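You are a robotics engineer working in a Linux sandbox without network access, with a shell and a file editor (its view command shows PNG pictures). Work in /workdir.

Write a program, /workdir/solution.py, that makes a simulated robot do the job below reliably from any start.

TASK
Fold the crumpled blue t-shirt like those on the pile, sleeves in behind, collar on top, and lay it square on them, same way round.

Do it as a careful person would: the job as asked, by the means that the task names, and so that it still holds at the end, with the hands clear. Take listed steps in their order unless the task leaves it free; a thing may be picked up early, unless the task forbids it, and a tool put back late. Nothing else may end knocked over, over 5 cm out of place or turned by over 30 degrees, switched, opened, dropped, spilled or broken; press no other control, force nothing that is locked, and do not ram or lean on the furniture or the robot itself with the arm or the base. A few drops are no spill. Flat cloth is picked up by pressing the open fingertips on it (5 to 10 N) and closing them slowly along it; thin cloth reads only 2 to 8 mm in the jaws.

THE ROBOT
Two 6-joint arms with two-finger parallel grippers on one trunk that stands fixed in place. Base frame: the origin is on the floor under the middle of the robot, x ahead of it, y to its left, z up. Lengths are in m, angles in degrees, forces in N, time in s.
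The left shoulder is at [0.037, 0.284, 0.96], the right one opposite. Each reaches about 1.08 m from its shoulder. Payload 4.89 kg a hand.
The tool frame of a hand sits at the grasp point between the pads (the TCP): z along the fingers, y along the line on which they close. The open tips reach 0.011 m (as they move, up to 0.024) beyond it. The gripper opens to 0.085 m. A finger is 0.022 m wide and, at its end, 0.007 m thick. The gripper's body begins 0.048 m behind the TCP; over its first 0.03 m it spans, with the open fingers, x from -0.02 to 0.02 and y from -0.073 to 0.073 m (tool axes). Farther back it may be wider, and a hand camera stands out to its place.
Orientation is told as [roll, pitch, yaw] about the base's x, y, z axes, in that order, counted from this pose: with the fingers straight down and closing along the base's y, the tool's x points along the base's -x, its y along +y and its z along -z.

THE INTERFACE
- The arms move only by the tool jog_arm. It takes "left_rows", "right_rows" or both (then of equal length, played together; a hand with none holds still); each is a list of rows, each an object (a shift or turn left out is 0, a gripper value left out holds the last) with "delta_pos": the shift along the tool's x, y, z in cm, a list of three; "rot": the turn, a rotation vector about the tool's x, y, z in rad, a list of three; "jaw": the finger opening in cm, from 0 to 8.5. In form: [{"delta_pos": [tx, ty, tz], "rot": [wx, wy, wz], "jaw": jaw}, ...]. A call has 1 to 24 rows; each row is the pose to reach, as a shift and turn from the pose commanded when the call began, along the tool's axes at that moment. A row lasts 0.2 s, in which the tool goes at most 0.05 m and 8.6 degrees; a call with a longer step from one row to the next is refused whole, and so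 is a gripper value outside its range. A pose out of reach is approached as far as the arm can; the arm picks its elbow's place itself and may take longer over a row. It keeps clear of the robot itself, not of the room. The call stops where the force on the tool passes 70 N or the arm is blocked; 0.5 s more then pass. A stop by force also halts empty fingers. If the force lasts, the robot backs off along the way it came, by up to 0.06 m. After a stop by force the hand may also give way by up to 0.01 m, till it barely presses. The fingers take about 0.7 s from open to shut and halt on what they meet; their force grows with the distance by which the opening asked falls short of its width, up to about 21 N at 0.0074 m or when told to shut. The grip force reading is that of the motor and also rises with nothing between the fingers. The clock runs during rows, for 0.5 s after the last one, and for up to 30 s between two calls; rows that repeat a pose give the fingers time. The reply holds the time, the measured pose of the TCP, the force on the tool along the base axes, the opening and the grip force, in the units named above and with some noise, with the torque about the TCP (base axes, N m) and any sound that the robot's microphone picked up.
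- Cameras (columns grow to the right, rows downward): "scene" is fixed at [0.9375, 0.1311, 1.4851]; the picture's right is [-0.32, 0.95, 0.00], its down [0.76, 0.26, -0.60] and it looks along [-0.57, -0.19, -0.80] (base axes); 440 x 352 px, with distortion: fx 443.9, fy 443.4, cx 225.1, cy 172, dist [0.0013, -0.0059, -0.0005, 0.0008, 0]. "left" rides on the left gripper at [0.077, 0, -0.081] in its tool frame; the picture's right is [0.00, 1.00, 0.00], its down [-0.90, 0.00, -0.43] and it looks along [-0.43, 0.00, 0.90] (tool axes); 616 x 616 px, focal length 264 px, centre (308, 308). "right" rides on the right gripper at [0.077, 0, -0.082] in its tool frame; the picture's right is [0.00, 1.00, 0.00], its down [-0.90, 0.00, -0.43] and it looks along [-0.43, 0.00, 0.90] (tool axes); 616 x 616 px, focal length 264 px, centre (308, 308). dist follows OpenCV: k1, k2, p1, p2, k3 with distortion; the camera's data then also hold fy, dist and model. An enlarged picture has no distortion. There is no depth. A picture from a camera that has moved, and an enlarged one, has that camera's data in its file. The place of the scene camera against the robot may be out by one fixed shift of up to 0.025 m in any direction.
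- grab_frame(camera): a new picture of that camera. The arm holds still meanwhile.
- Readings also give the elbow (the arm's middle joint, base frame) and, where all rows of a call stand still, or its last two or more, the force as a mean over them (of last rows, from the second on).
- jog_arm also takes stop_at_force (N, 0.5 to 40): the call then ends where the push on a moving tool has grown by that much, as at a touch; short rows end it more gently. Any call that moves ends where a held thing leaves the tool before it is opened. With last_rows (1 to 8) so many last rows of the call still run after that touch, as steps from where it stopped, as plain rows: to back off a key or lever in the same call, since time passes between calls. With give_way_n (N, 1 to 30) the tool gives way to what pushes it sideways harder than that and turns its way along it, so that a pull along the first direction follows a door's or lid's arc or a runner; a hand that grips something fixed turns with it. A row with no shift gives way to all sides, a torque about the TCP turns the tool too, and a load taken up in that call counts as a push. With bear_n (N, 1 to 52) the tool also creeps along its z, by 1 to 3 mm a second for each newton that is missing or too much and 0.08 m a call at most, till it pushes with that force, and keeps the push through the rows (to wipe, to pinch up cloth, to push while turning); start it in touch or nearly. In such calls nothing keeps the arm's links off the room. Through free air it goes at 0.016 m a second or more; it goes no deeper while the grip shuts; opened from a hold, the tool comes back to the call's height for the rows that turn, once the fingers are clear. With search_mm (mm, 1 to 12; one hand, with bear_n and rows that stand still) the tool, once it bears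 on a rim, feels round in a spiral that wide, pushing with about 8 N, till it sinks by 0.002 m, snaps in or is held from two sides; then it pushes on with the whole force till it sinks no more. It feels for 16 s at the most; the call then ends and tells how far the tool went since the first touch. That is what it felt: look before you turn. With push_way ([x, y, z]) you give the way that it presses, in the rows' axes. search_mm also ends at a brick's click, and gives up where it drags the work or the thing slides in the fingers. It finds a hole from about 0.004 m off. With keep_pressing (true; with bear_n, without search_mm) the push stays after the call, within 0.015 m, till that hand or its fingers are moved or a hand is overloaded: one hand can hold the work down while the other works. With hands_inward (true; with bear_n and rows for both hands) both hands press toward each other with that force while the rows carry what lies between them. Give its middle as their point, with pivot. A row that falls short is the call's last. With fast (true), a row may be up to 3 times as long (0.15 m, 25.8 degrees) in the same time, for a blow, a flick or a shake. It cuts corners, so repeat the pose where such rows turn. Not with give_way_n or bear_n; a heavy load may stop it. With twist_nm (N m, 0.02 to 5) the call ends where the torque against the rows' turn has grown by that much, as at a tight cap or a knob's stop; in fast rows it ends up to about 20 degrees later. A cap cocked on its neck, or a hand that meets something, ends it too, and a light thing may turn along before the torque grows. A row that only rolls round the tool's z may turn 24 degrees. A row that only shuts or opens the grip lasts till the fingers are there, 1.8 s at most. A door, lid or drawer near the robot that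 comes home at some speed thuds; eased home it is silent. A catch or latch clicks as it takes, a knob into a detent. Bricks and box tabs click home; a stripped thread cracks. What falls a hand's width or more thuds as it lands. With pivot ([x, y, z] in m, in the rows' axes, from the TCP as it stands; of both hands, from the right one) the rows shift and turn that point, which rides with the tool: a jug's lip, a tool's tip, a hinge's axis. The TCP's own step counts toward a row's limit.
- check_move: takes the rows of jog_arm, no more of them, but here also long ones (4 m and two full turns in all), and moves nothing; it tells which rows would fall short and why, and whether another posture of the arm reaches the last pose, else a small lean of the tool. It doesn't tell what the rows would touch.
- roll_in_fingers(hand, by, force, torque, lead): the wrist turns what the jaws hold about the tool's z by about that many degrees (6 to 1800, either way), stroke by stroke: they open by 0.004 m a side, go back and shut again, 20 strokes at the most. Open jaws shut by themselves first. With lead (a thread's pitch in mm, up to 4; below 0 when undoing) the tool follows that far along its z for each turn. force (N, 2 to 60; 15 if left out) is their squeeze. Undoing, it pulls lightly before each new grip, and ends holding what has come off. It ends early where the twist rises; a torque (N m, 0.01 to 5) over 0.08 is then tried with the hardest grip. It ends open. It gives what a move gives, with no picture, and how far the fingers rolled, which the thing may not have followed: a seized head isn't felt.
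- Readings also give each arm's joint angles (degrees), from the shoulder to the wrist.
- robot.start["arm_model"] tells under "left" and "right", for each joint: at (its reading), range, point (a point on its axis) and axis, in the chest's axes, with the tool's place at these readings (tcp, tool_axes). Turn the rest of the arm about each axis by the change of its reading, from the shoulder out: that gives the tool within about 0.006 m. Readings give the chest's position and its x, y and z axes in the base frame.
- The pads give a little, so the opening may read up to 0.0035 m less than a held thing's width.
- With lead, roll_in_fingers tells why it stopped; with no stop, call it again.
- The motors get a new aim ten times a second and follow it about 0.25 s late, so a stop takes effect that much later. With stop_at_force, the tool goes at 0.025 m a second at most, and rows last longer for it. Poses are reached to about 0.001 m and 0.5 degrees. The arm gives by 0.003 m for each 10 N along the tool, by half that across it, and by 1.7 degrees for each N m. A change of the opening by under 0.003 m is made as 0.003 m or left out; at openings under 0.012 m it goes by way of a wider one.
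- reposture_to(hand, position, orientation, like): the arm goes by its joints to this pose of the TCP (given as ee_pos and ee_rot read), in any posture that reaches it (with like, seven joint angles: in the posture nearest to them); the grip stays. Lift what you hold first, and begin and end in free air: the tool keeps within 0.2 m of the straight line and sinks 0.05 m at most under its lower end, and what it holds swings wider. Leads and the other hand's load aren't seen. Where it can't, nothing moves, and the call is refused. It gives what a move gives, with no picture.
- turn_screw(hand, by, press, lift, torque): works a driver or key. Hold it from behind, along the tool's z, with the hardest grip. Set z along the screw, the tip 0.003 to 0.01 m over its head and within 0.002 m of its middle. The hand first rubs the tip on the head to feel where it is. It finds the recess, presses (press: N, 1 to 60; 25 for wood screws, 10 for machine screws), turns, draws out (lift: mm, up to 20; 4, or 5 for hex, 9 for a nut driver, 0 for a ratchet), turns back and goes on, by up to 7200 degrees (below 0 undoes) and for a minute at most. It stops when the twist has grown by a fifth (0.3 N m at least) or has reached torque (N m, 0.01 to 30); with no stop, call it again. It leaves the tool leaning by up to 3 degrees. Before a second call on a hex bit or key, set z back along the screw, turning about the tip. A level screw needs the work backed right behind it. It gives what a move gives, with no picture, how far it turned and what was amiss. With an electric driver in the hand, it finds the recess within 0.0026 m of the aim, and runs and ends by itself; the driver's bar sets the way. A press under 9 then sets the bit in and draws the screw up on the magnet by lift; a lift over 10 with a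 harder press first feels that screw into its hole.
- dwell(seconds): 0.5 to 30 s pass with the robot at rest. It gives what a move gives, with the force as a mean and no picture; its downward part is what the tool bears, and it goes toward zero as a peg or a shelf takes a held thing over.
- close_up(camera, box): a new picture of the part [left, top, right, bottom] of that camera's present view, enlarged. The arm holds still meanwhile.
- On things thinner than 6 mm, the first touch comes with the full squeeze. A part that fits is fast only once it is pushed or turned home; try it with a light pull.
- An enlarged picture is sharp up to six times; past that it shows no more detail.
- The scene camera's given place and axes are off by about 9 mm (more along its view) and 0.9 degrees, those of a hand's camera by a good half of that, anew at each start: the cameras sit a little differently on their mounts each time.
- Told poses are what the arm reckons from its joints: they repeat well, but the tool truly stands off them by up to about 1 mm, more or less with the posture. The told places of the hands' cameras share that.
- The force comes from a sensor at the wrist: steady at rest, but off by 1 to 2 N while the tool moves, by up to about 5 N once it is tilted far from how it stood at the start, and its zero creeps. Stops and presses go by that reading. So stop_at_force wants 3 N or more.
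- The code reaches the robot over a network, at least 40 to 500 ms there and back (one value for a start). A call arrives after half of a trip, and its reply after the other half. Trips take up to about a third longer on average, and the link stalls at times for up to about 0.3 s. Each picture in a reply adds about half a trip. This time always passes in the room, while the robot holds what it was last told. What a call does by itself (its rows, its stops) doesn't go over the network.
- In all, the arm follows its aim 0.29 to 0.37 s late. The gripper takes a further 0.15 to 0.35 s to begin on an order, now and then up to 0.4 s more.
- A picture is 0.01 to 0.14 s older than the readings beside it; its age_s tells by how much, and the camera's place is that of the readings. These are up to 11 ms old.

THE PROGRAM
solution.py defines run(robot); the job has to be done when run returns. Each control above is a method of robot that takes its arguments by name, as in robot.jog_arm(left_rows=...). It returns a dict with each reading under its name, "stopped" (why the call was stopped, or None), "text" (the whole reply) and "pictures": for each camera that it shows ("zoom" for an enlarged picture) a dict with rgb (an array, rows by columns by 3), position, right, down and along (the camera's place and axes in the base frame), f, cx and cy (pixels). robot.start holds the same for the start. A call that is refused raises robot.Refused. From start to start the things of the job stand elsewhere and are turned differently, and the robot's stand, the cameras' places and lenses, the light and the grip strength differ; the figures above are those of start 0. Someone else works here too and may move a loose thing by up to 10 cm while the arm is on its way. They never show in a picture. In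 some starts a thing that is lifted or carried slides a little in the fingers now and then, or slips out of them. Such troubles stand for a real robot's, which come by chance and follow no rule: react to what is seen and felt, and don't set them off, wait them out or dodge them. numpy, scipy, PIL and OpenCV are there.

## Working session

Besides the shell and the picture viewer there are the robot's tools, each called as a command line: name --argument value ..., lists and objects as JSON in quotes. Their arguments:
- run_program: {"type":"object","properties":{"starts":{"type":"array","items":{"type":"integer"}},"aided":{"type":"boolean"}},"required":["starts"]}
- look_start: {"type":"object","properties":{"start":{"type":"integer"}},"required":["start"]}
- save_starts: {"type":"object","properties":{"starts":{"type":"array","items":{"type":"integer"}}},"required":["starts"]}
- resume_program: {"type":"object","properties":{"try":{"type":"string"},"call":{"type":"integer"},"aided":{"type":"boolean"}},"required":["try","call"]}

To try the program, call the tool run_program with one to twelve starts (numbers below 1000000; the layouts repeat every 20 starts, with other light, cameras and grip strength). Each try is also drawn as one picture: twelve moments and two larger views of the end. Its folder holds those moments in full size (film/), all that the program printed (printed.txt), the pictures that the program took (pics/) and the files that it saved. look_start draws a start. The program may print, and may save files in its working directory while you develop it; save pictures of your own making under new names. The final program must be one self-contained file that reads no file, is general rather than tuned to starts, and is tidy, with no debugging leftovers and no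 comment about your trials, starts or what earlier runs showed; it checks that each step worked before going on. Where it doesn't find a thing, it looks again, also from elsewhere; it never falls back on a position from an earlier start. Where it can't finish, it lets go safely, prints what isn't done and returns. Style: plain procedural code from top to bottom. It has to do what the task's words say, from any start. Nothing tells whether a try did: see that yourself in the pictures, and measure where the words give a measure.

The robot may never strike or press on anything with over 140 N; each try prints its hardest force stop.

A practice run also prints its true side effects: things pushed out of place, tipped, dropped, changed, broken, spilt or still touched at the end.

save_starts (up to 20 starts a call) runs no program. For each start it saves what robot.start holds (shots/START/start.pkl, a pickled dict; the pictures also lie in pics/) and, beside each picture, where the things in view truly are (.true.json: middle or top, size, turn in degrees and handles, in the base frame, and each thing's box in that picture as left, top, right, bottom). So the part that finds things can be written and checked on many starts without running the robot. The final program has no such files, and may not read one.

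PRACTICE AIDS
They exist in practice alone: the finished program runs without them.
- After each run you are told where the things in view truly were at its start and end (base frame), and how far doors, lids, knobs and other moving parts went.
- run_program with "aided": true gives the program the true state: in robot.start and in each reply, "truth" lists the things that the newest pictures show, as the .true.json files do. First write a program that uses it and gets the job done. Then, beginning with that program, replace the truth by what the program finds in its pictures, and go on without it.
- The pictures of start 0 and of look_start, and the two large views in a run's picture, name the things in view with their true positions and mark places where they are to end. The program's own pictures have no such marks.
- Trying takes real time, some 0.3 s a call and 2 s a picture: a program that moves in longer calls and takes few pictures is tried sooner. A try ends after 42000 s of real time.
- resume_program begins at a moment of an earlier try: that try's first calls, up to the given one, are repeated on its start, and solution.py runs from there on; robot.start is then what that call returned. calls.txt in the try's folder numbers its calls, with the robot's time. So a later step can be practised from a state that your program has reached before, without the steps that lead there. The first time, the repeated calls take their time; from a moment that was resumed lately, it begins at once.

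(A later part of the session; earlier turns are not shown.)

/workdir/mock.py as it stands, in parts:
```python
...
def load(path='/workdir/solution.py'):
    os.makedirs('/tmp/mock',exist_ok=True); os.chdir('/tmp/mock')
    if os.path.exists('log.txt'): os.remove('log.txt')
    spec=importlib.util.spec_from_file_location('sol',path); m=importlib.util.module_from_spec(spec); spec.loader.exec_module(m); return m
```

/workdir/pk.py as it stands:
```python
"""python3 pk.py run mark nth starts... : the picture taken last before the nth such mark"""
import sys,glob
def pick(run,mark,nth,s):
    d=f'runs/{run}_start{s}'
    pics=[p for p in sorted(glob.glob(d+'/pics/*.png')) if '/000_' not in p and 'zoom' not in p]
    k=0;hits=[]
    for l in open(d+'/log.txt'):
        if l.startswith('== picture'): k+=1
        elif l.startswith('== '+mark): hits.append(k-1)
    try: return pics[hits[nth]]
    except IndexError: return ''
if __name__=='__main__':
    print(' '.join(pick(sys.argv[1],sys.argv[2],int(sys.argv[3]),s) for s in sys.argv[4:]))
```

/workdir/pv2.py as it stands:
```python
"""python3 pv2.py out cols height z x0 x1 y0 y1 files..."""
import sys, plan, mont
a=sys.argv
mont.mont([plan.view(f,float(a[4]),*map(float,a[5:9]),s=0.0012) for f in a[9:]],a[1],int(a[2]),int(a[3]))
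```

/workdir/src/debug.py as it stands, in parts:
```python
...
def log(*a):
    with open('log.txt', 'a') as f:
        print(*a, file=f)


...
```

View /workdir/v/a.jpg

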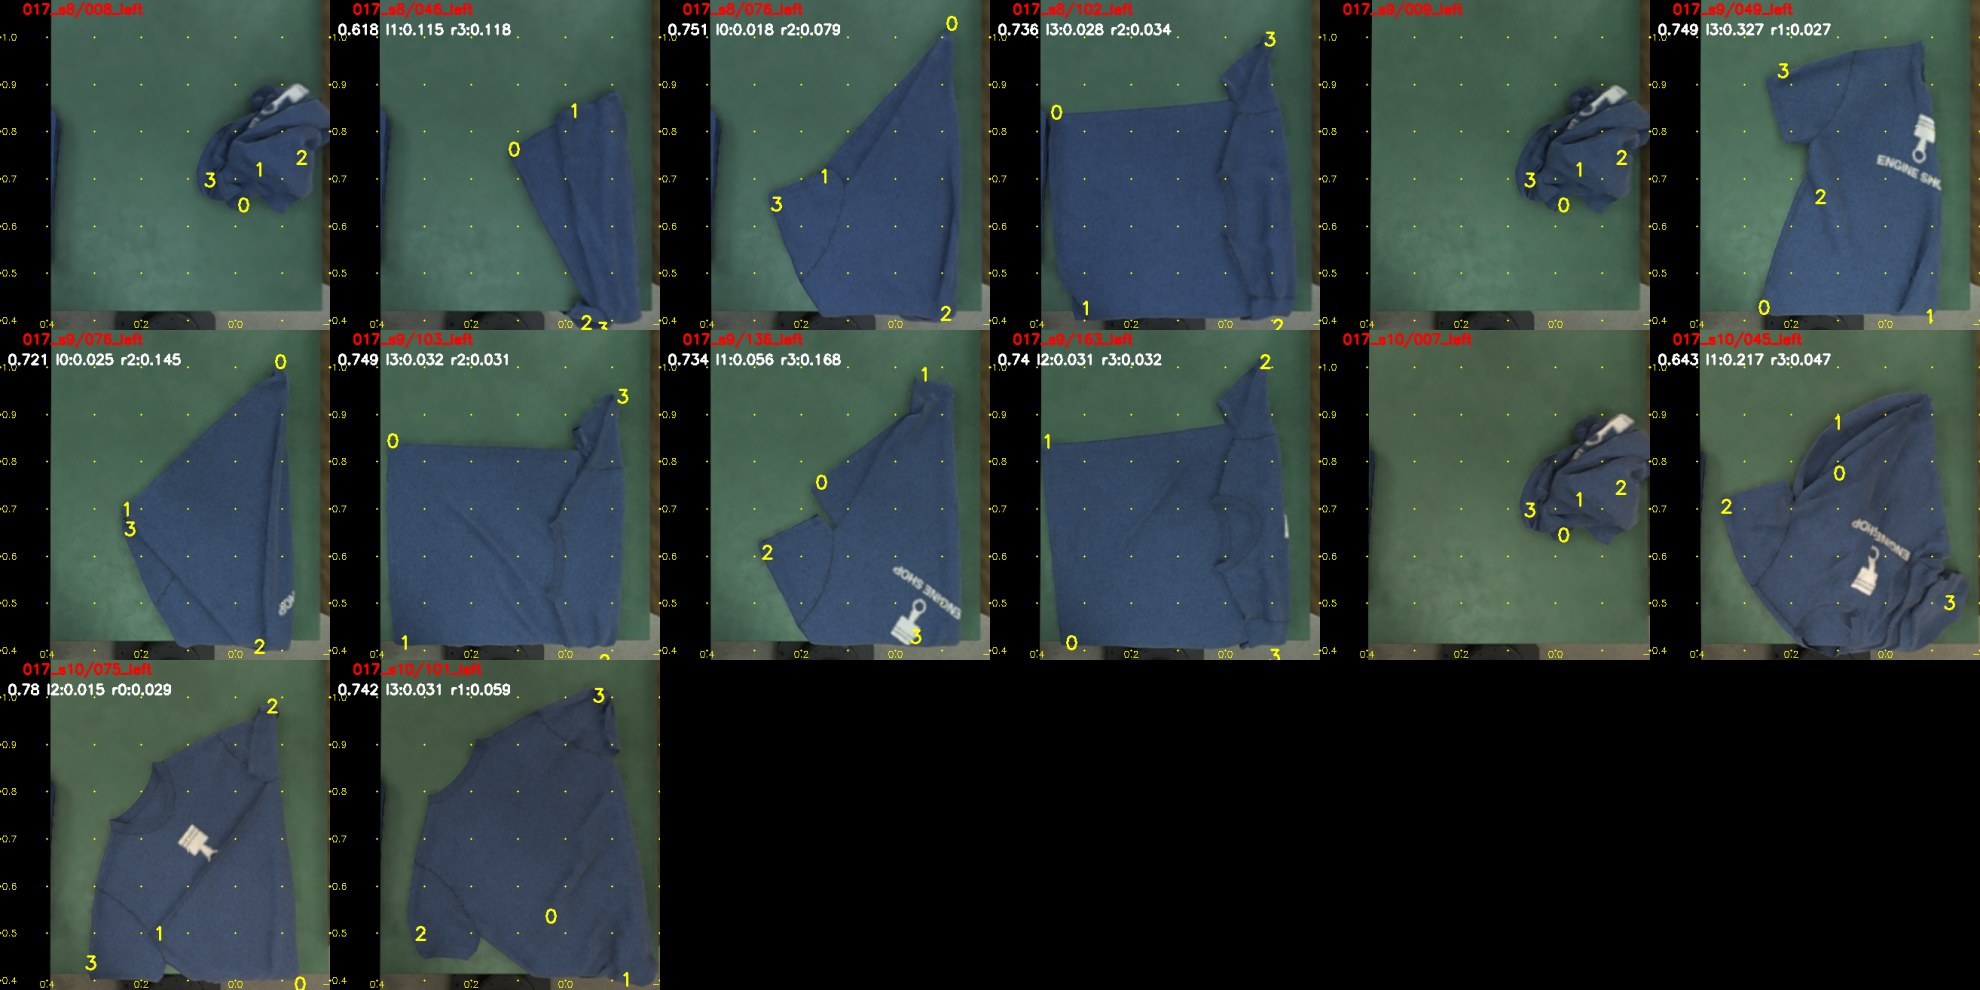

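```bash
cd /workdir && F=""; for s in 0 3 4; do for n in 0 1 2 3; do F="$F $(python3 pk.py 017 front $n $s)"; done; done; python3 pv2.py v/a.jpg 4 480 0.78 0.36 0.96 -0.05 0.72 $F; for s in 0 3; do grep -E "^== (front|shape|pinch|grip|held|side|tight)" runs/017_start$s/log.txt | tail -32 | cut -c1-170; echo; done
```

```text
== held ('left', 0.0031, 20.2)
== front [-0.01   0.006] -1.9 0.174 0.114
== shape ([[185, -222], [104, 279], [-192, 221], [-225, -212]], 0.807)
== side 0.212 0.16
== side 0.213 0.176
== pinch left [0.501 0.53 ] ((-90.0), (0.0)) z 0.0015
== pinch right [0.505 0.145] ((90.0), (0.0)) z 0.0017
== grip ('left', 0.0048, 20.7, 4.0) ('right', 0.0045, 20.6, 10.6)
== held ('left', 0.0045, 21.0) ('right', 0.0039, 20.8)
== front [-0.102 -0.027] 1.1 0.181 0.118
== shape ([[74, -305], [100, 173], [-188, 186], [-188, -260]], 0.802)
== pinch left [0.691 0.437] ((0.0), (10.0)) z 0.0375
== pinch right [0.438 0.424] ((20.0), (20.0)) z 0.0351
== grip ('left', 0.0087, 8.1, 18.9) ('right', 0.0059, 3.1, 10.0)
== grip ('left', 0.0059, 7.8, 1.1) ('right', 0.0025, 5.6, 1.0)
== grip ('left', 0.0048, 21.1, 1.5) ('right', 0.002, 18.6, 0.2)
== held ('left', 0.0048, 20.8) ('right', 0.002, 18.4)
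== pinch right [0.438 0.424] ((20.0), (20.0)) z 0.0333
== grip ('right', 0.0073, 3.7, 12.4)
== grip ('right', 0.0028, 4.6, 1.2)
== grip ('right', 0.0017, 20.9, 1.2)
== held ('right', 0.0017, 20.6)
== front [-0.118  0.036] -3.9 0.174 0.128
== shape ([[30, -261], [142, 153], [-132, 148], [-203, -198]], 0.831)
== pinch left [0.691 0.215] ((0.0), (0.0)) z 0.0380
== pinch right [0.447 0.214] ((0.0), (0.0)) z 0.0368
== grip ('left', 0.0073, 15.9, 20.7) ('right', 0.0087, 10.0, 18.9)
== grip ('left', 0.0056, 15.3, 1.8) ('right', 0.0067, 5.7, 0.5)
== grip ('left', 0.0056, 13.8, 1.5) ('right', 0.0059, 10.2, 0.5)
== held ('left', 0.0053, 20.9) ('right', 0.0053, 20.8)
== front [-0.116  0.006] -5.4 0.182 0.127
== shape ([[117, -151], [133, 145], [-157, 109], [-190, -123]], 0.828)

== front [0.    0.023] -4.3 0.175 0.12
== shape ([[202, -188], [170, 232], [-190, 216], [-222, -234]], 0.787)
== side 0.181 0.138
== side 0.225 0.198
== pinch left [0.522 0.515] ((-90.0), (0.0)) z 0.0013
== pinch right [0.509 0.149] ((90.0), (0.0)) z 0.0001
== grip ('left', 0.0062, 3.8, 2.7) ('right', 0.0086, 5.5, 11.0)
== grip ('left', 0.0039, 8.0, 35.4) ('right', 0.0027, 6.0, 2.5)
== grip ('left', 0.0043, 6.9, 8.1) ('right', 0.0023, 30.3, 2.4)
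== held ('left', 0.0031, 29.8) ('right', 0.0023, 30.1)
== pinch right [0.509 0.149] ((90.0), (0.0)) z -0.0009
== grip ('right', 0.0086, 6.4, 14.3)
== grip ('right', 0.0047, 7.6, 1.3)
== grip ('right', 0.0035, 29.7, 1.8)
== held ('right', 0.0035, 29.6)
== front [-0.09  -0.013] 0.7 0.182 0.122
== shape ([[70, -296], [114, 149], [-173, 185], [-188, -279]], 0.809)
== pinch left [0.694 0.445] ((0.0), (10.0)) z 0.0375
== pinch right [0.44  0.433] ((20.0), (20.0)) z 0.0357
== grip ('left', 0.0086, 13.8, 21.1) ('right', 0.009, 12.3, 14.5)
== grip ('left', 0.0066, 20.9, 0.4) ('right', 0.0051, 30.1, 1.3)
== held ('left', 0.0066, 20.9) ('right', 0.0051, 29.1)
== front [-0.093  0.035] 0.2 0.18 0.123
== shape ([[69, -259], [143, 144], [-160, 147], [-191, -242]], 0.824)
== pinch left [0.694 0.214] ((0.0), (0.0)) z 0.0375
== pinch right [0.45  0.203] ((0.0), (0.0)) z 0.0366
== grip ('left', 0.0066, 6.3, 21.8) ('right', 0.0086, 11.3, 19.4)
== grip ('left', 0.0043, 29.6, 2.7) ('right', 0.0062, 11.1, 2.1)
== grip ('left', 0.0043, 29.5, 2.8) ('right', 0.0059, 15.6, 2.3)
== held ('left', 0.0043, 29.8) ('right', 0.0059, 16.0)
== front [-0.092 -0.006] -2.8 0.181 0.126
== shape ([[149, -131], [134, 132], [-161, 136], [-189, -139]], 0.83)
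```

View /workdir/v/a.jpg

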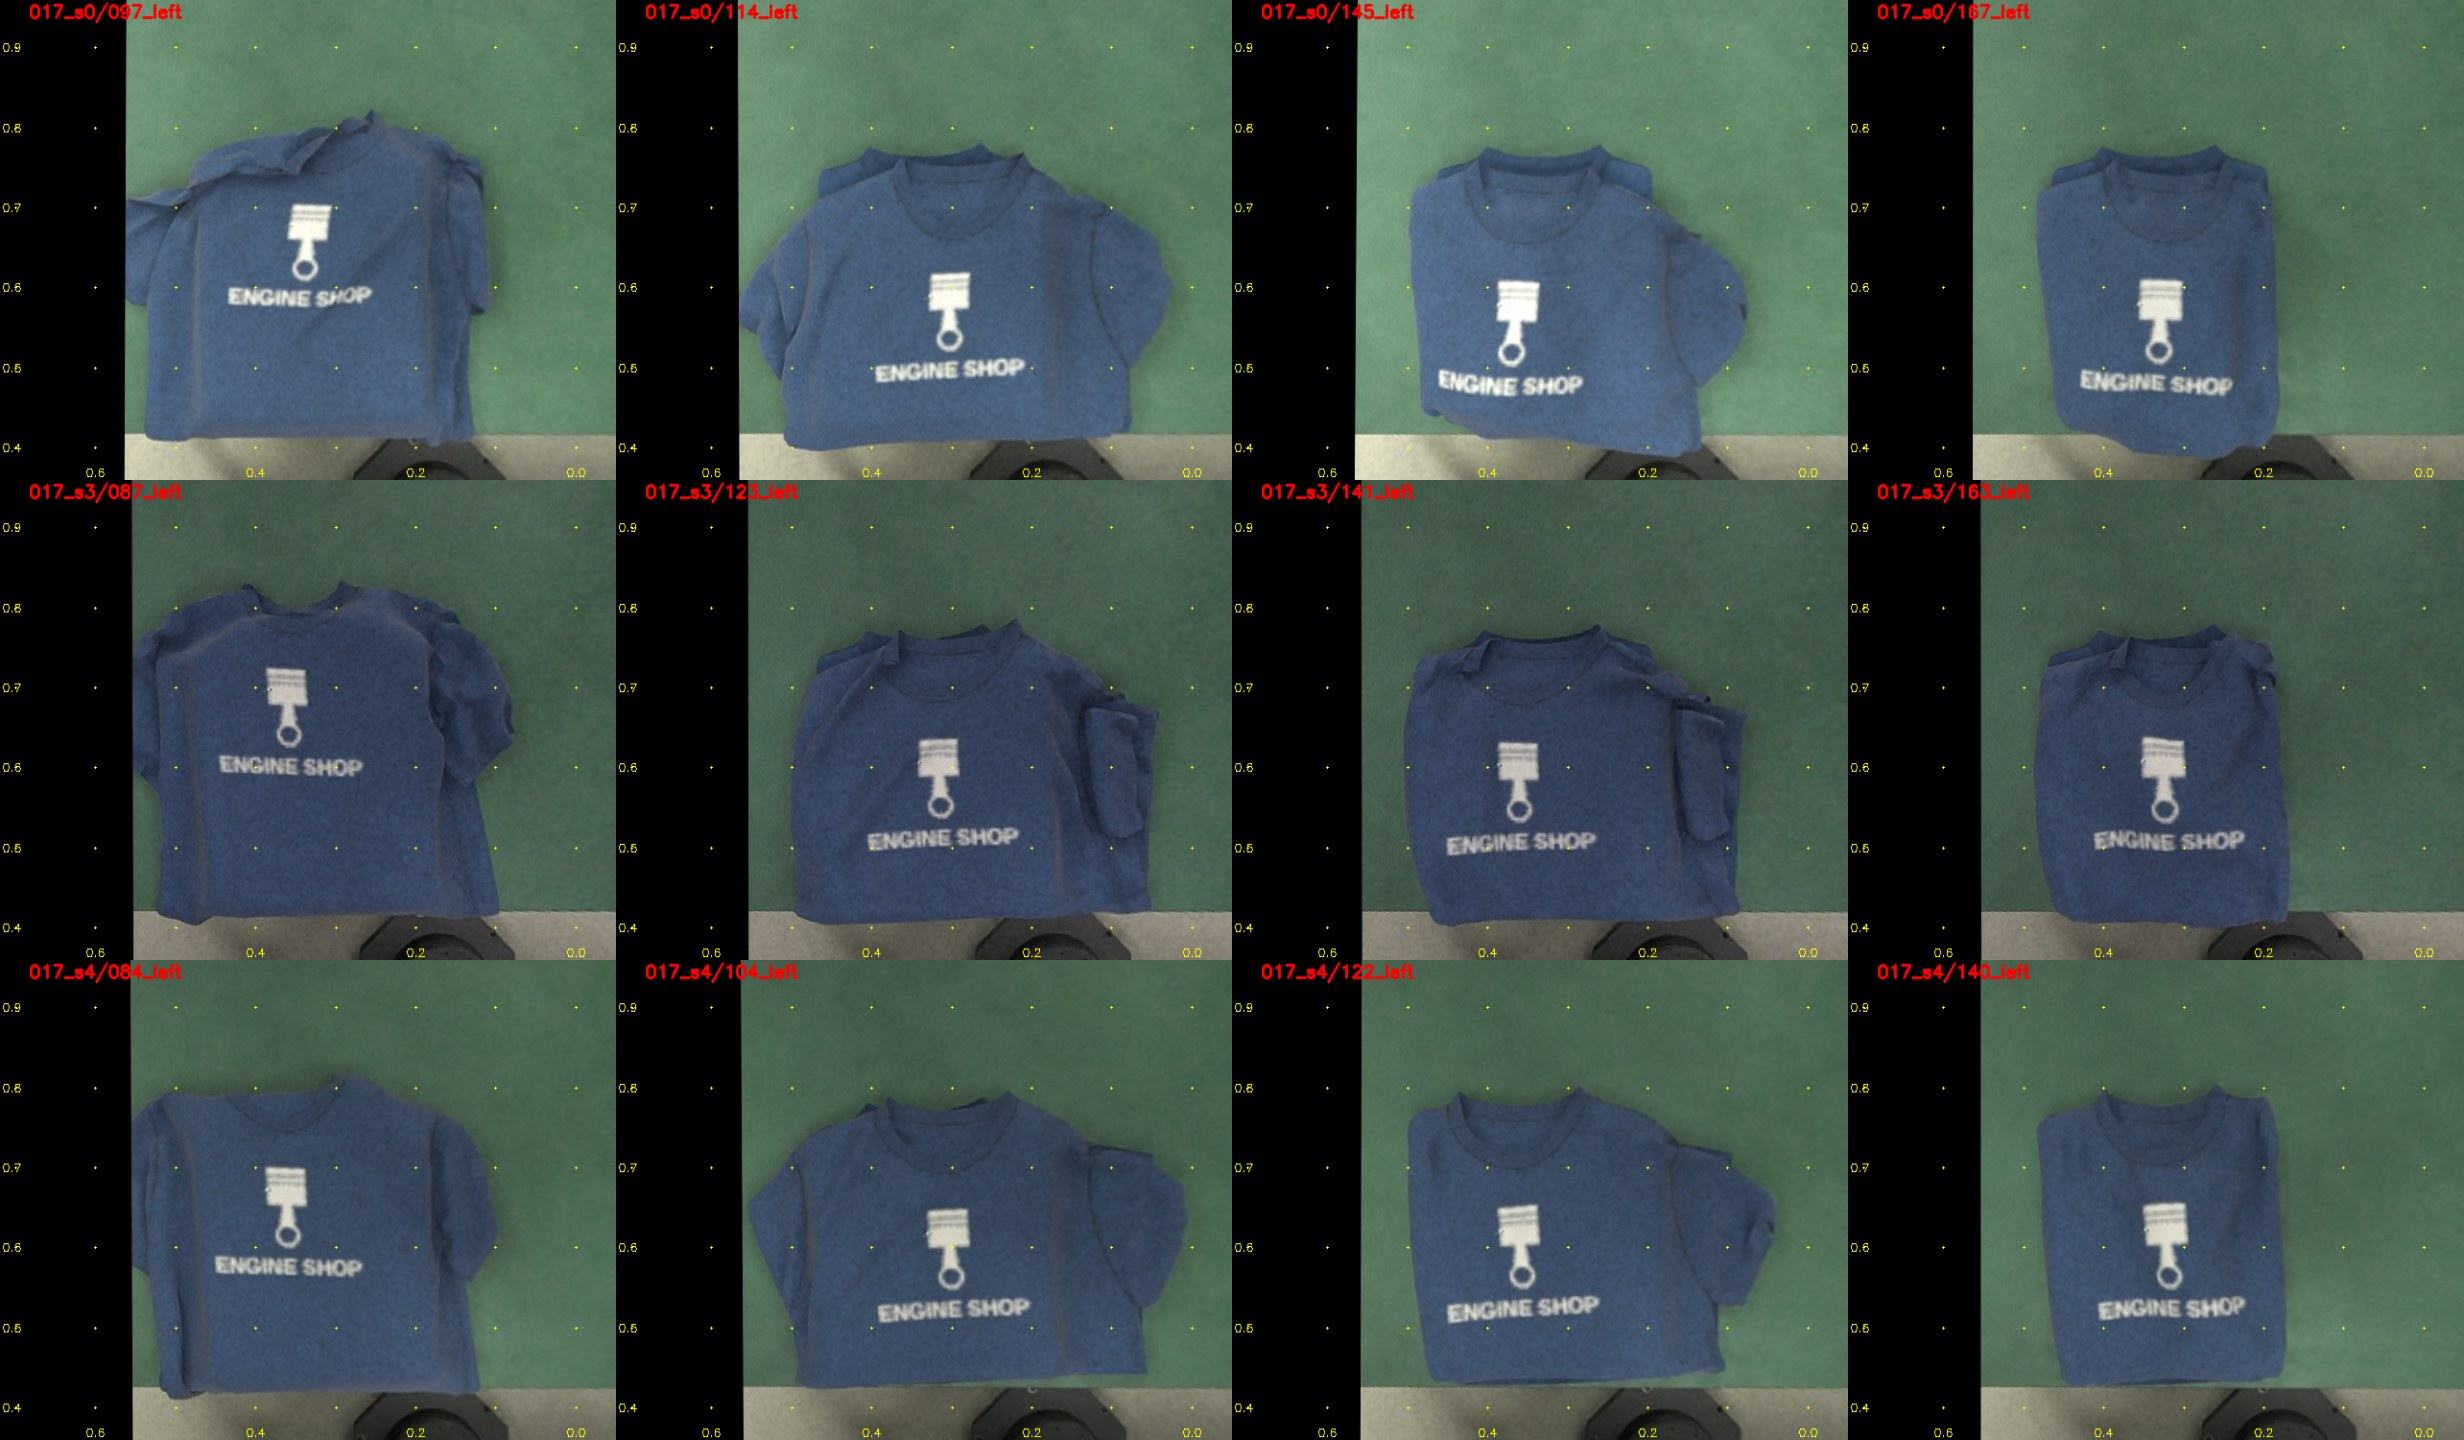

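```bash
cd /workdir && for s in 0 1 2 3 4 5 6 7 11 10; do echo s$s; grep -E "^== (shape|side)" runs/017_start$s/log.txt | sed 's/== //' | tr '\n' ' ' | sed 's/shape/\n  /g'; echo; done; cat shots/4/pics/000_scene.true.json | python3 -c "
import json,sys
d=json.load(sys.stdin)
for t in (d if isinstance(d,list) else d.get('things',d)): print(t)
" | cut -c1-900
```

```text
s0

   ([[185, -222], [104, 279], [-192, 221], [-225, -212]], 0.807) side 0.212 0.16 side 0.213 0.176 
   ([[74, -305], [100, 173], [-188, 186], [-188, -260]], 0.802) 
   ([[30, -261], [142, 153], [-132, 148], [-203, -198]], 0.831) 
   ([[117, -151], [133, 145], [-157, 109], [-190, -123]], 0.828) 
s1

   ([[202, -202], [164, 225], [-195, 235], [-219, -205]], 0.788) side 0.225 0.188 side 0.201 0.148 
   ([[50, -322], [61, 242], [-188, 197], [-190, -260]], 0.805) 
   ([[33, -258], [145, 144], [-177, 147], [-190, -189]], 0.816) 
   ([[130, -145], [146, 137], [-182, 130], [-190, -133]], 0.818) 
s2

   ([[168, -251], [92, 271], [-194, 213], [-224, -233]], 0.806) side 0.218 0.18 side 0.225 0.156 
   ([[107, -279], [51, 246], [-190, 189], [-186, -271]], 0.798) 
   ([[104, -228], [137, 159], [-173, 138], [-185, -217]], 0.814) 
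   ([[146, -139], [138, 136], [-182, 117], [-184, -126]], 0.828) 
s3

   ([[202, -188], [170, 232], [-190, 216], [-222, -234]], 0.787) side 0.181 0.138 side 0.225 0.198 
   ([[70, -296], [114, 149], [-173, 185], [-188, -279]], 0.809) 
   ([[69, -259], [143, 144], [-160, 147], [-191, -242]], 0.824) 
   ([[149, -131], [134, 132], [-161, 136], [-189, -139]], 0.83) 
s4

   ([[156, -188], [165, 229], [-220, 186], [-224, -214]], 0.79) side 0.185 0.132 side 0.225 0.204 
   ([[102, -304], [63, 235], [-174, 182], [-180, -280]], 0.799) 
   ([[104, -256], [153, 154], [-161, 140], [-180, -230]], 0.81) 
   ([[156, -141], [143, 141], [-161, 119], [-172, -134]], 0.824) 
s5

   ([[187, -218], [172, 207], [-182, 216], [-208, -231]], 0.79) side 0.218 0.177 side 0.21 0.159 
   ([[69, -324], [75, 233], [-178, 189], [-181, -253]], 0.801) 
   ([[64, -270], [164, 150], [-169, 141], [-185, -191]], 0.814) 
   ([[155, -151], [162, 136], [-159, 129], [-171, -138]], 0.818) 
s6

   ([[185, -204], [170, 199], [-194, 207], [-252, -214]], 0.788) side 0.214 0.171 side 0.219 0.165 
   ([[70, -297], [54, 239], [-187, 182], [-185, -257]], 0.8) 
   ([[84, -231], [145, 154], [-169, 142], [-178, -205]], 0.815) 
   ([[145, -141], [144, 139], [-166, 131], [-186, -135]], 0.818) 
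s7

   ([[192, -210], [174, 214], [-173, 229], [-236, -220]], 0.789) side 0.204 0.16 side 0.219 0.176 
   ([[88, -286], [76, 228], [-178, 192], [-177, -266]], 0.798) 
   ([[88, -240], [161, 154], [-170, 141], [-172, -216]], 0.815) 
   ([[156, -140], [161, 141], [-169, 130], [-176, -138]], 0.818) 
s11

   ([[169, -240], [177, 159], [-195, 203], [-204, -253]], 0.792) side 0.218 0.19 side 0.225 0.146 
   ([[99, -276], [119, 165], [-185, 189], [-189, -266]], 0.8) 
   ([[98, -220], [145, 150], [-171, 137], [-193, -211]], 0.812) 
   ([[138, -142], [136, 142], [-163, 129], [-184, -125]], 0.827) 
s10

   ([[170, -219], [183, 198], [-185, 207], [-224, -202]], 0.789) side 0.192 0.154 side 0.215 0.182 
   ([[67, -317], [109, 178], [-185, 172], [-179, -248]], 0.794) 
   ([[67, -262], [159, 155], [-170, 144], [-175, -196]], 0.809) 
{'name': 'blue work t-shirt', 'centre': [0.759, -0.069, 0.779], 'corners': [[0.802, -0.19, 0.786], [0.903, -0.073, 0.743], [0.662, 0.062, 0.752], [0.625, -0.115, 0.746]], 'top_z': 0.852, 'own_corners': [[0.64, -0.013, 0.742], [0.715, -0.046, 0.742], [0.74, -0.135, 0.741], [0.692, 0.059, 0.741]], 'lies_open': 0.14, 'neck': [0.879, -0.091, 0.742], 'box': [98, 262, 267, 355]}
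{'name': 'folded work t-shirt', 'centre': [0.697, 0.54, 0.769], 'size': [0.286, 0.372, 0.02], 'yaw': -93.0, 'tilt': 0, 'foot_top_z': [0.76, 0.779], 'box': [401, 184, 455, 275]}
{'name': 'folded work t-shirt', 'centre': [0.689, 0.538, 0.749], 'size': [0.286, 0.372, 0.02], 'yaw': -95.0, 'tilt': 0, 'foot_top_z': [0.736, 0.762], 'box': [400, 191, 455, 291]}
```

```bash
cd /workdir && F=""; for s in 1 2 5 6 7 11; do for n in 0 1 2; do F="$F $(python3 pk.py 017 front $n $s)"; done; done; python3 pv2.py v/a.jpg 6 330 0.78 0.36 0.9 0.0 0.62 $F
```

```text
(no output)
```

View /workdir/v/a.jpg

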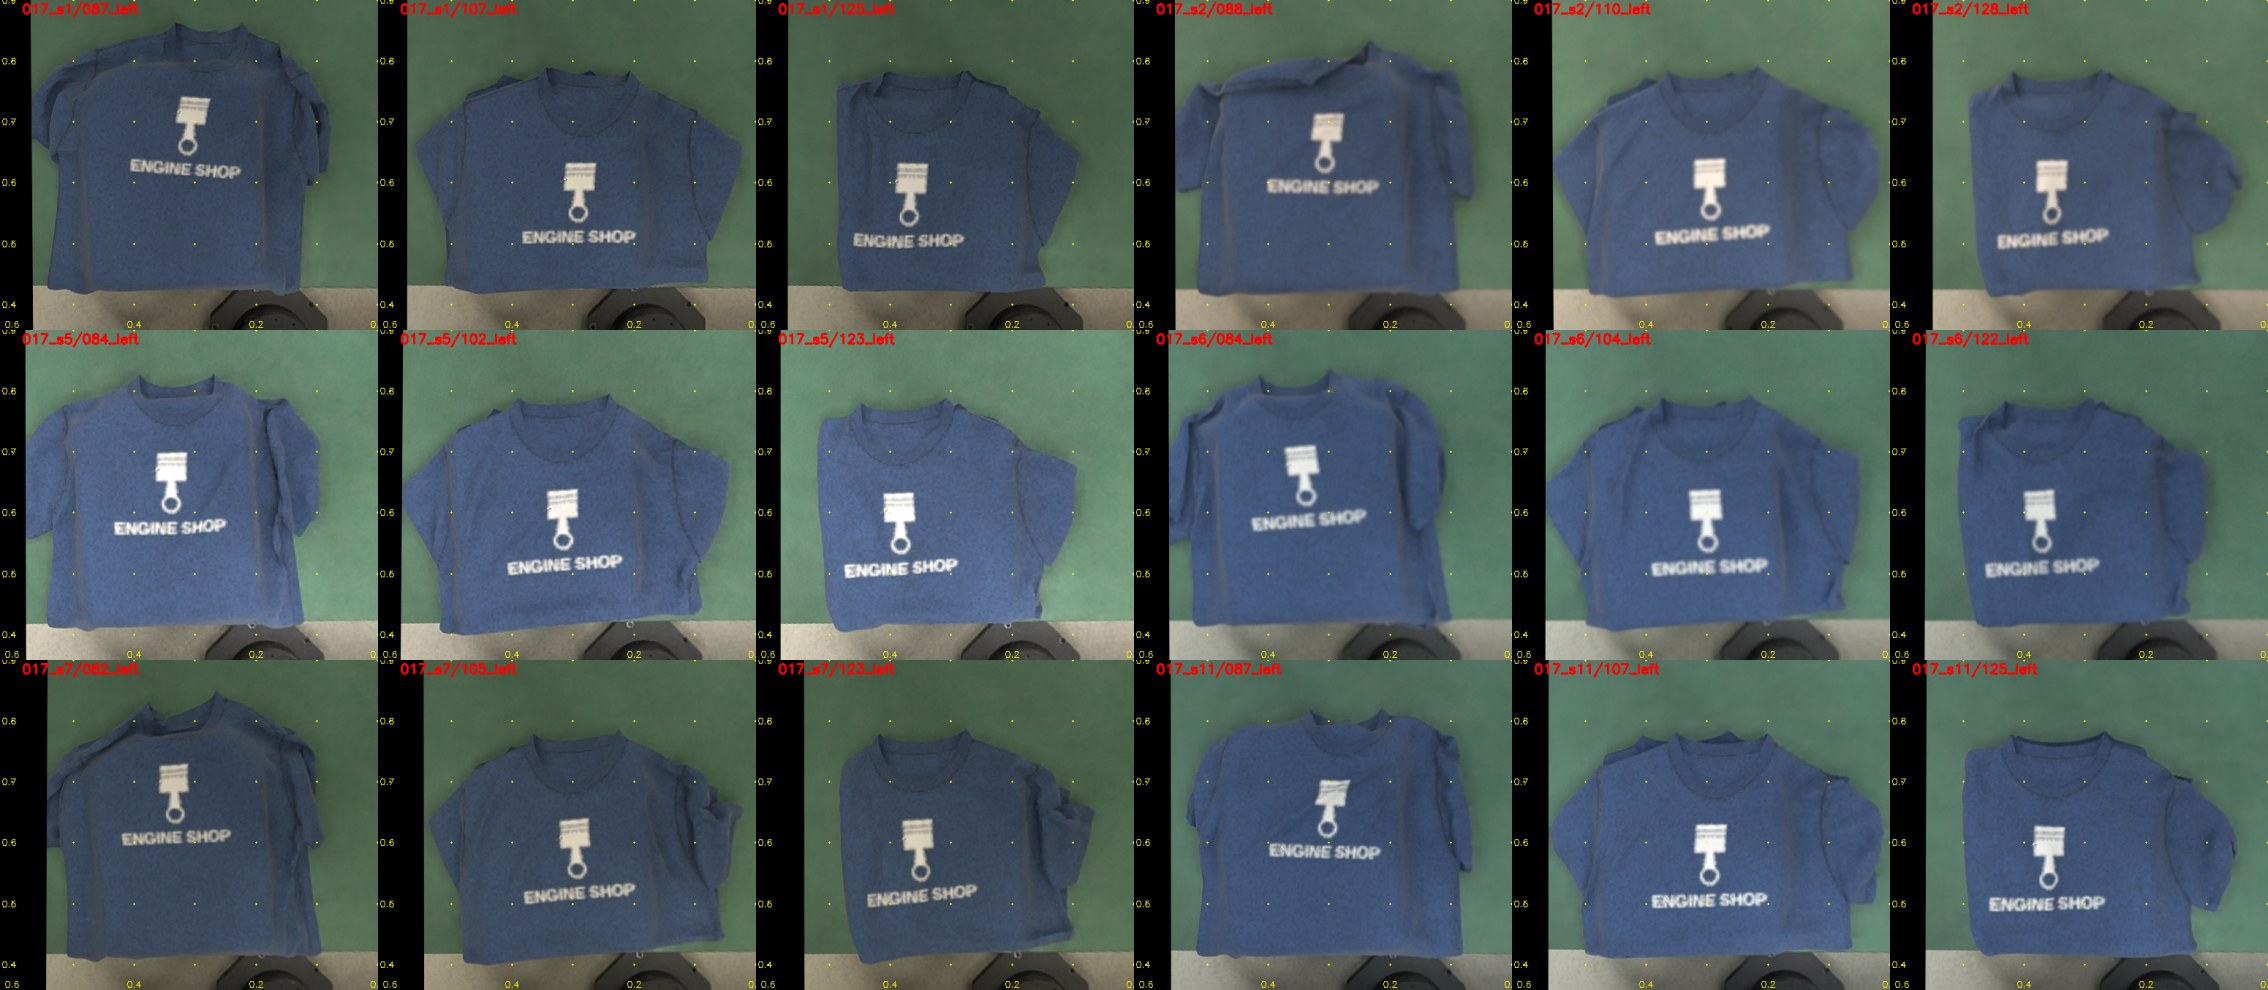

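```bash
cd /workdir && cat > t23.py <<'EOF'
import re,glob,sys
for d in sorted(glob.glob('runs/01[567]_start*'),key=lambda d:(d[:8],int(d.split('start')[1]))):
    L=[l.strip() for l in open(d+'/log.txt') if l.startswith('==')]
    idx=[i for i,l in enumerate(L) if l.startswith('== front')]
    if len(idx)<3: continue
    var=[l for l in L if 'variant' in l]
    pile=[l for l in L if l.startswith('== pile')][-1] if 0 else ''
    print(d[5:],var[0][11:60] if var else '')
    for a,b in zip(idx[1:3],idx[2:4]+[len(L)]):
        s=L[a][9:30]+' | '
        first=True
        for l in L[a:b]:
            if l.startswith('== pinch'):
                m=re.match(r'== pinch (\w)\w+ (\[.*\]) \(\((.*)\), \((.*)\)\) z (.*)',l); s+=f'{m[1]}({float(m[3]):.0f},{float(m[4]):.0f}) z{1000*float(m[5]):.0f} '; first=True
            elif l.startswith('== grip') and first:
                s+='g:'+' '.join(f'{h}{1000*float(w):.1f}/{float(z):.0f}N' for h,w,f,z in re.findall(r"\('(\w)\w+', ([\d.]+), ([\d.]+), ([-\d.]+)\)",l))+' '; first=False
            elif l.startswith('== held'):
                s+='H:'+' '.join(f'{h}{1000*float(w):.1f}' for h,w,f in re.findall(r"\('(\w)\w+', ([\d.]+), ([\d.]+)\)",l))+' ; '
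        print('   ',s[:230])
EOF
python3 t23.py
```

```text
015_start0 
    [-0.091 -0.025] 1.4 { | l(0,10) z43 r(20,20) z40 g:l6.4/8N r2.0/4N H:l3.6 r2.0 ; 
    [-0.098 -0.   ] 1.4 { | l(0,0) z43 r(0,0) z42 g:l8.1/9N r3.9/9N H:l3.6 r3.6 ; 
015_start2 
    [-0.095 -0.031] -0.5  | l(0,10) z40 r(20,20) z39 g:l6.8/16N r6.5/13N H:l6.5 r2.9 ; 
    [-0.096  0.013] 0.0 { | l(0,0) z40 r(0,0) z40 g:l3.6/16N r4.4/18N H:l3.1 r3.9 ; 
015_start4 
    [-0.09  -0.041] 1.6 { | l(0,10) z41 r(20,20) z40 g:l8.0/11N r3.5/8N H:l4.5 r1.9 ; 
    [-0.093  0.017] 2.6 { | l(0,0) z42 r(0,0) z41 g:l4.8/11N r3.5/12N H:l3.2 r3.5 ; 
015_start5 
    [-0.095 -0.039] 0.2 { | l(0,10) z40 r(20,20) z39 g:l8.3/17N r7.2/11N H:l4.8 r4.0 ; 
    [-0.098  0.021] 1.7 { | l(0,0) z40 r(0,0) z40 g:l6.4/18N r5.6/18N H:l4.8 r5.1 ; 
015_start6 
    [-0.086 -0.077] 0.5 { | l(0,0) z43 r(10,10) z41 g:l4.8/9N r2.1/6N H:l3.2 r2.1 ; 
    [-0.086 -0.   ] 2.0 { | l(0,0) z43 r(0,0) z43 g:l4.8/9N r4.8/10N H:l3.2 r3.2 ; 
015_start8 
    [-0.099 -0.066] 0.5 { | l(0,-10) z40 r(10,10) z37 g:l4.5/16N r4.8/12N H:l4.5 r3.9 ; 
    [-0.108  0.012] 0.0 { | l(0,0) z40 r(0,0) z40 g:l5.9/17N r7.3/18N H:l3.1 r3.1 ; 
015_start9 
    [-0.099 -0.072] 0.4 { | l(0,-10) z42 r(10,10) z40 g:l3.5/9N r2.6/8N H:l3.2 r2.6 ; 
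    [-0.11  0.01] -0.1 {' | l(0,0) z43 r(0,0) z41 g:l5.8/8N r3.5/10N H:l3.2 r3.5 ; 
015_start10 
    [-0.089 -0.063] 2.3 { | l(0,0) z42 r(10,10) z39 g:l8.3/10N r2.5/10N H:l4.3 r2.5 ; 
    [-0.096  0.015] 3.8 { | l(0,0) z41 r(0,0) z39 g:l8.3/12N r7.9/12N H:l5.0 r2.5 ; 
015_start11 
    [-0.093 -0.061] 0.4 { | l(0,0) z41 r(20,10) z40 g:l7.3/15N r7.3/12N H:l6.7 r3.5 ; 
    [-0.098  0.02 ] 0.4 { | l(0,0) z40 r(0,0) z38 g:l8.8/18N r6.7/18N H:l6.5 r3.5 ; 
016_start12 0 (4.5, 0.003) (5.5, 0.005) (0.152, 0.075, 0.128)
    [-0.091 -0.028] 0.5 0 | l(0,10) z40 r(10,20) z40 g:l7.3/16N r4.8/13N H:l6.7 r3.1 ; 
    [-0.09   0.026] -2.0  | l(0,0) z44 g:l3.6/6N H:l2.5 ; l(-70,0) z3 g:l0.0/5N H:l0.0 ; l(-70,0) z3 g:l2.0/10N H:l2.0 ; r(20,0) z7 g:r5.9/7N H:r3.1 ; l(-80,0) z3 g:l2.0/5N H:l1.7 ; 
016_start17 5 (5.5, 0.003) (5.5, 0.005) (0.152, 0.095, 0.128)
    [-0.075 -0.024] 1.1 0 | l(0,10) z40 r(20,20) z39 g:l8.0/16N r7.6/14N H:l4.8 r4.8 ; 
    [-0.084  0.027] -0.9  | l(0,0) z40 r(0,0) z39 g:l6.7/16N r7.1/18N H:l3.6 r3.2 ; l(0,0) z38 g:l7.6/23N H:l4.0 ; l(0,0) z38 g:l4.0/27N H:l3.6 ; 
016_start18 6 (4.5, 0.003) (6.5, 0.004) (0.152, 0.095, 0.128)
    [-0.083 -0.033] 1.1 0 | l(0,0) z38 r(20,10) z36 g:l7.9/20N r8.6/16N H:l5.0 r5.8 ; 
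    [-0.085  0.033] 1.6 0 | l(0,0) z38 r(0,0) z37 g:l8.3/21N r14.8/21N H:l5.0 r7.2 ; 
016_start21 4 (4.5, 0.003) (5.5, 0.005) (0.152, 0.095, 0.128)
    [-0.088 -0.023] -1.1  | l(-10,10) z40 r(20,20) z40 g:l6.8/17N r4.4/15N H:l4.0 r4.4 ; l(-10,10) z39 g:l7.6/24N H:l4.0 ; l(-10,10) z36 g:l5.6/31N H:l5.6 ; 
    [-0.083  0.026] 3.9 0 | l(0,0) z40 r(0,0) z40 g:l7.6/18N r7.6/18N H:l3.2 r3.6 ; l(0,0) z38 g:l6.4/25N H:l4.0 ; l(0,0) z39 g:l8.4/26N H:l4.8 ; 
016_start22 6 (4.5, 0.003) (6.5, 0.004) (0.152, 0.095, 0.128)
    [-0.097 -0.044] 0.2 0 | l(0,-10) z38 r(10,10) z37 g:l8.0/18N r8.4/16N H:l6.0 r6.0 ; 
    [-0.098  0.037] -1.3  | l(0,0) z37 r(0,0) z37 g:l4.8/19N r8.4/22N H:l4.4 r4.8 ; 
016_start23 6 (4.5, 0.003) (6.5, 0.004) (0.152, 0.095, 0.128)
    [-0.084 -0.043] 0.6 0 | l(0,0) z38 r(20,10) z38 g:l8.2/18N r9.0/18N H:l4.7 r6.2 ; 
    [-0.087  0.035] 1.1 0 | l(0,0) z37 r(0,0) z37 g:l6.6/20N r9.0/20N H:l5.9 r4.7 ; 
017_start0 
    [-0.102 -0.027] 1.1 0 | l(0,10) z38 r(20,20) z35 g:l8.7/19N r5.9/10N H:l4.8 r2.0 ; r(20,20) z33 g:r7.3/12N H:r1.7 ; 
    [-0.118  0.036] -3.9  | l(0,0) z38 r(0,0) z37 g:l7.3/21N r8.7/19N H:l5.3 r5.3 ; 
017_start1 
    [-0.1   -0.045] -1.8  | l(0,-10) z38 r(10,10) z38 g:l6.3/19N r7.6/15N H:l4.8 r6.1 ; 
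    [-0.104  0.027] -1.3  | l(0,0) z38 r(0,0) z38 g:l7.6/20N r6.7/21N H:l6.1 r6.1 ; 
017_start2 
    [-0.093 -0.028] 1.4 0 | l(0,0) z38 r(20,10) z37 g:l4.4/18N r6.5/16N H:l4.4 r4.7 ; 
    [-0.096  0.028] 1.4 0 | l(0,0) z38 r(0,0) z37 g:l7.3/20N r6.0/21N H:l4.4 r4.4 ; 
017_start3 
    [-0.09  -0.013] 0.7 0 | l(0,10) z38 r(20,20) z36 g:l8.6/21N r9.0/14N H:l6.6 r5.1 ; 
    [-0.093  0.035] 0.2 0 | l(0,0) z38 r(0,0) z37 g:l6.6/22N r8.6/19N H:l4.3 r5.9 ; 
017_start4 
    [-0.086 -0.025] -0.5  | l(0,10) z36 r(20,20) z38 g:l7.7/22N r6.1/15N H:l6.7 r2.9 ; 
    [-0.081  0.033] 1.0 0 | l(0,0) z37 r(0,0) z38 g:l4.8/20N r7.7/18N H:l4.8 r4.8 ; 
017_start5 
    [-0.084 -0.03 ] 0.5 0 | l(10,10) z38 r(20,20) z38 g:l8.3/18N r6.4/15N H:l5.1 r4.8 ; 
    [-0.086  0.038] 0.5 0 | l(0,0) z38 r(0,0) z38 g:l8.0/18N r8.8/20N H:l6.7 r6.1 ; 
017_start6 
    [-0.096 -0.033] -0.6  | l(0,10) z38 r(20,20) z38 g:l5.3/19N r6.1/14N H:l5.3 r4.8 ; 
    [-0.093  0.04 ] 0.4 0 | l(0,0) z38 r(0,0) z38 g:l7.6/22N r7.1/20N H:l6.3 r4.4 ; 
017_start7 
    [-0.082 -0.027] 0.1 0 | l(0,0) z38 r(20,10) z37 g:l7.6/20N r5.6/15N H:l4.8 r5.3 ; 
    [-0.082  0.029] 1.6 0 | l(0,0) z37 r(0,0) z37 g:l8.7/20N r6.7/20N H:l6.7 r5.6 ; 
017_start10 10
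    [-0.091 -0.033] -2.5  | l(0,10) z38 r(20,20) z38 g:l7.2/18N r7.6/15N H:l6.8 r6.5 ; 
    [-0.09   0.035] -1.0  | l(0,0) z37 r(0,0) z38 g:l7.2/19N r8.6/19N 
017_start11 11
    [-0.099 -0.03 ] -0.5  | l(0,10) z37 r(20,20) z38 g:l6.0/18N r8.0/15N H:l5.3 r4.7 ; 
    [-0.102  0.036] -1.0  | l(0,0) z37 r(0,0) z38 g:l5.5/20N r5.3/20N H:l4.7 r4.7 ; 
```

```bash
cd /workdir && cat tails.py; python3 tails.py 6 017:8 017:9 017:10 017:0 017:1 017:3 017:11
```

```text
import sys,glob,re,numpy as np,cv2,plan,mont
ims=[]
for a in sys.argv[2:]:
    run,s=a.split(':')
    d=f'runs/{run}_start{s}'
    pics=[p for p in sorted(glob.glob(d+'/pics/*.png')) if '/000_' not in p]
    k=-1; hang=None; im=None
    for l in open(d+'/log.txt'):
        m=re.match(r'#\d+ .* l:(\[[^\]]*\])',l)
        if m: L=eval(m.group(1))
        m=re.match(r'\s+T (\[\[.*\]\]) n(\[.*\]) open',l)
        if m:
            T=np.array(eval(m.group(1)))
            if L[2]>1.55: hang=T.copy(); hl=np.array(L)
        if l.startswith('== picture'):
            k+=1
            if 'right' in pics[k]:
                im=plan.view(pics[k],0.746,0.38,1.0,-0.15,0.45,s=0.0016)
                for i,p in enumerate(T): cv2.putText(im,str(i),(int((0.45-p[1])/0.0016)-5,int((1.0-p[0])/0.0016)+5),0,0.8,(0,255,255) if p[2]<0.78 else (0,0,255),2)
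                if hang is not None: cv2.putText(im,' '.join('%.2f'%(hl[2]-z) for z in hang[:,2]),(10,70),0,0.6,(255,255,255),2)
        if l.startswith('== span') and im is not None:
            cv2.putText(im,l[8:].strip(),(10,45),0,0.6,(255,255,255),2)
            if re.search(r'l[23]:0\.0',l): ims.append(im)
            im=None
mont.mont(ims,'v/a.jpg',int(sys.argv[1]),330)
```

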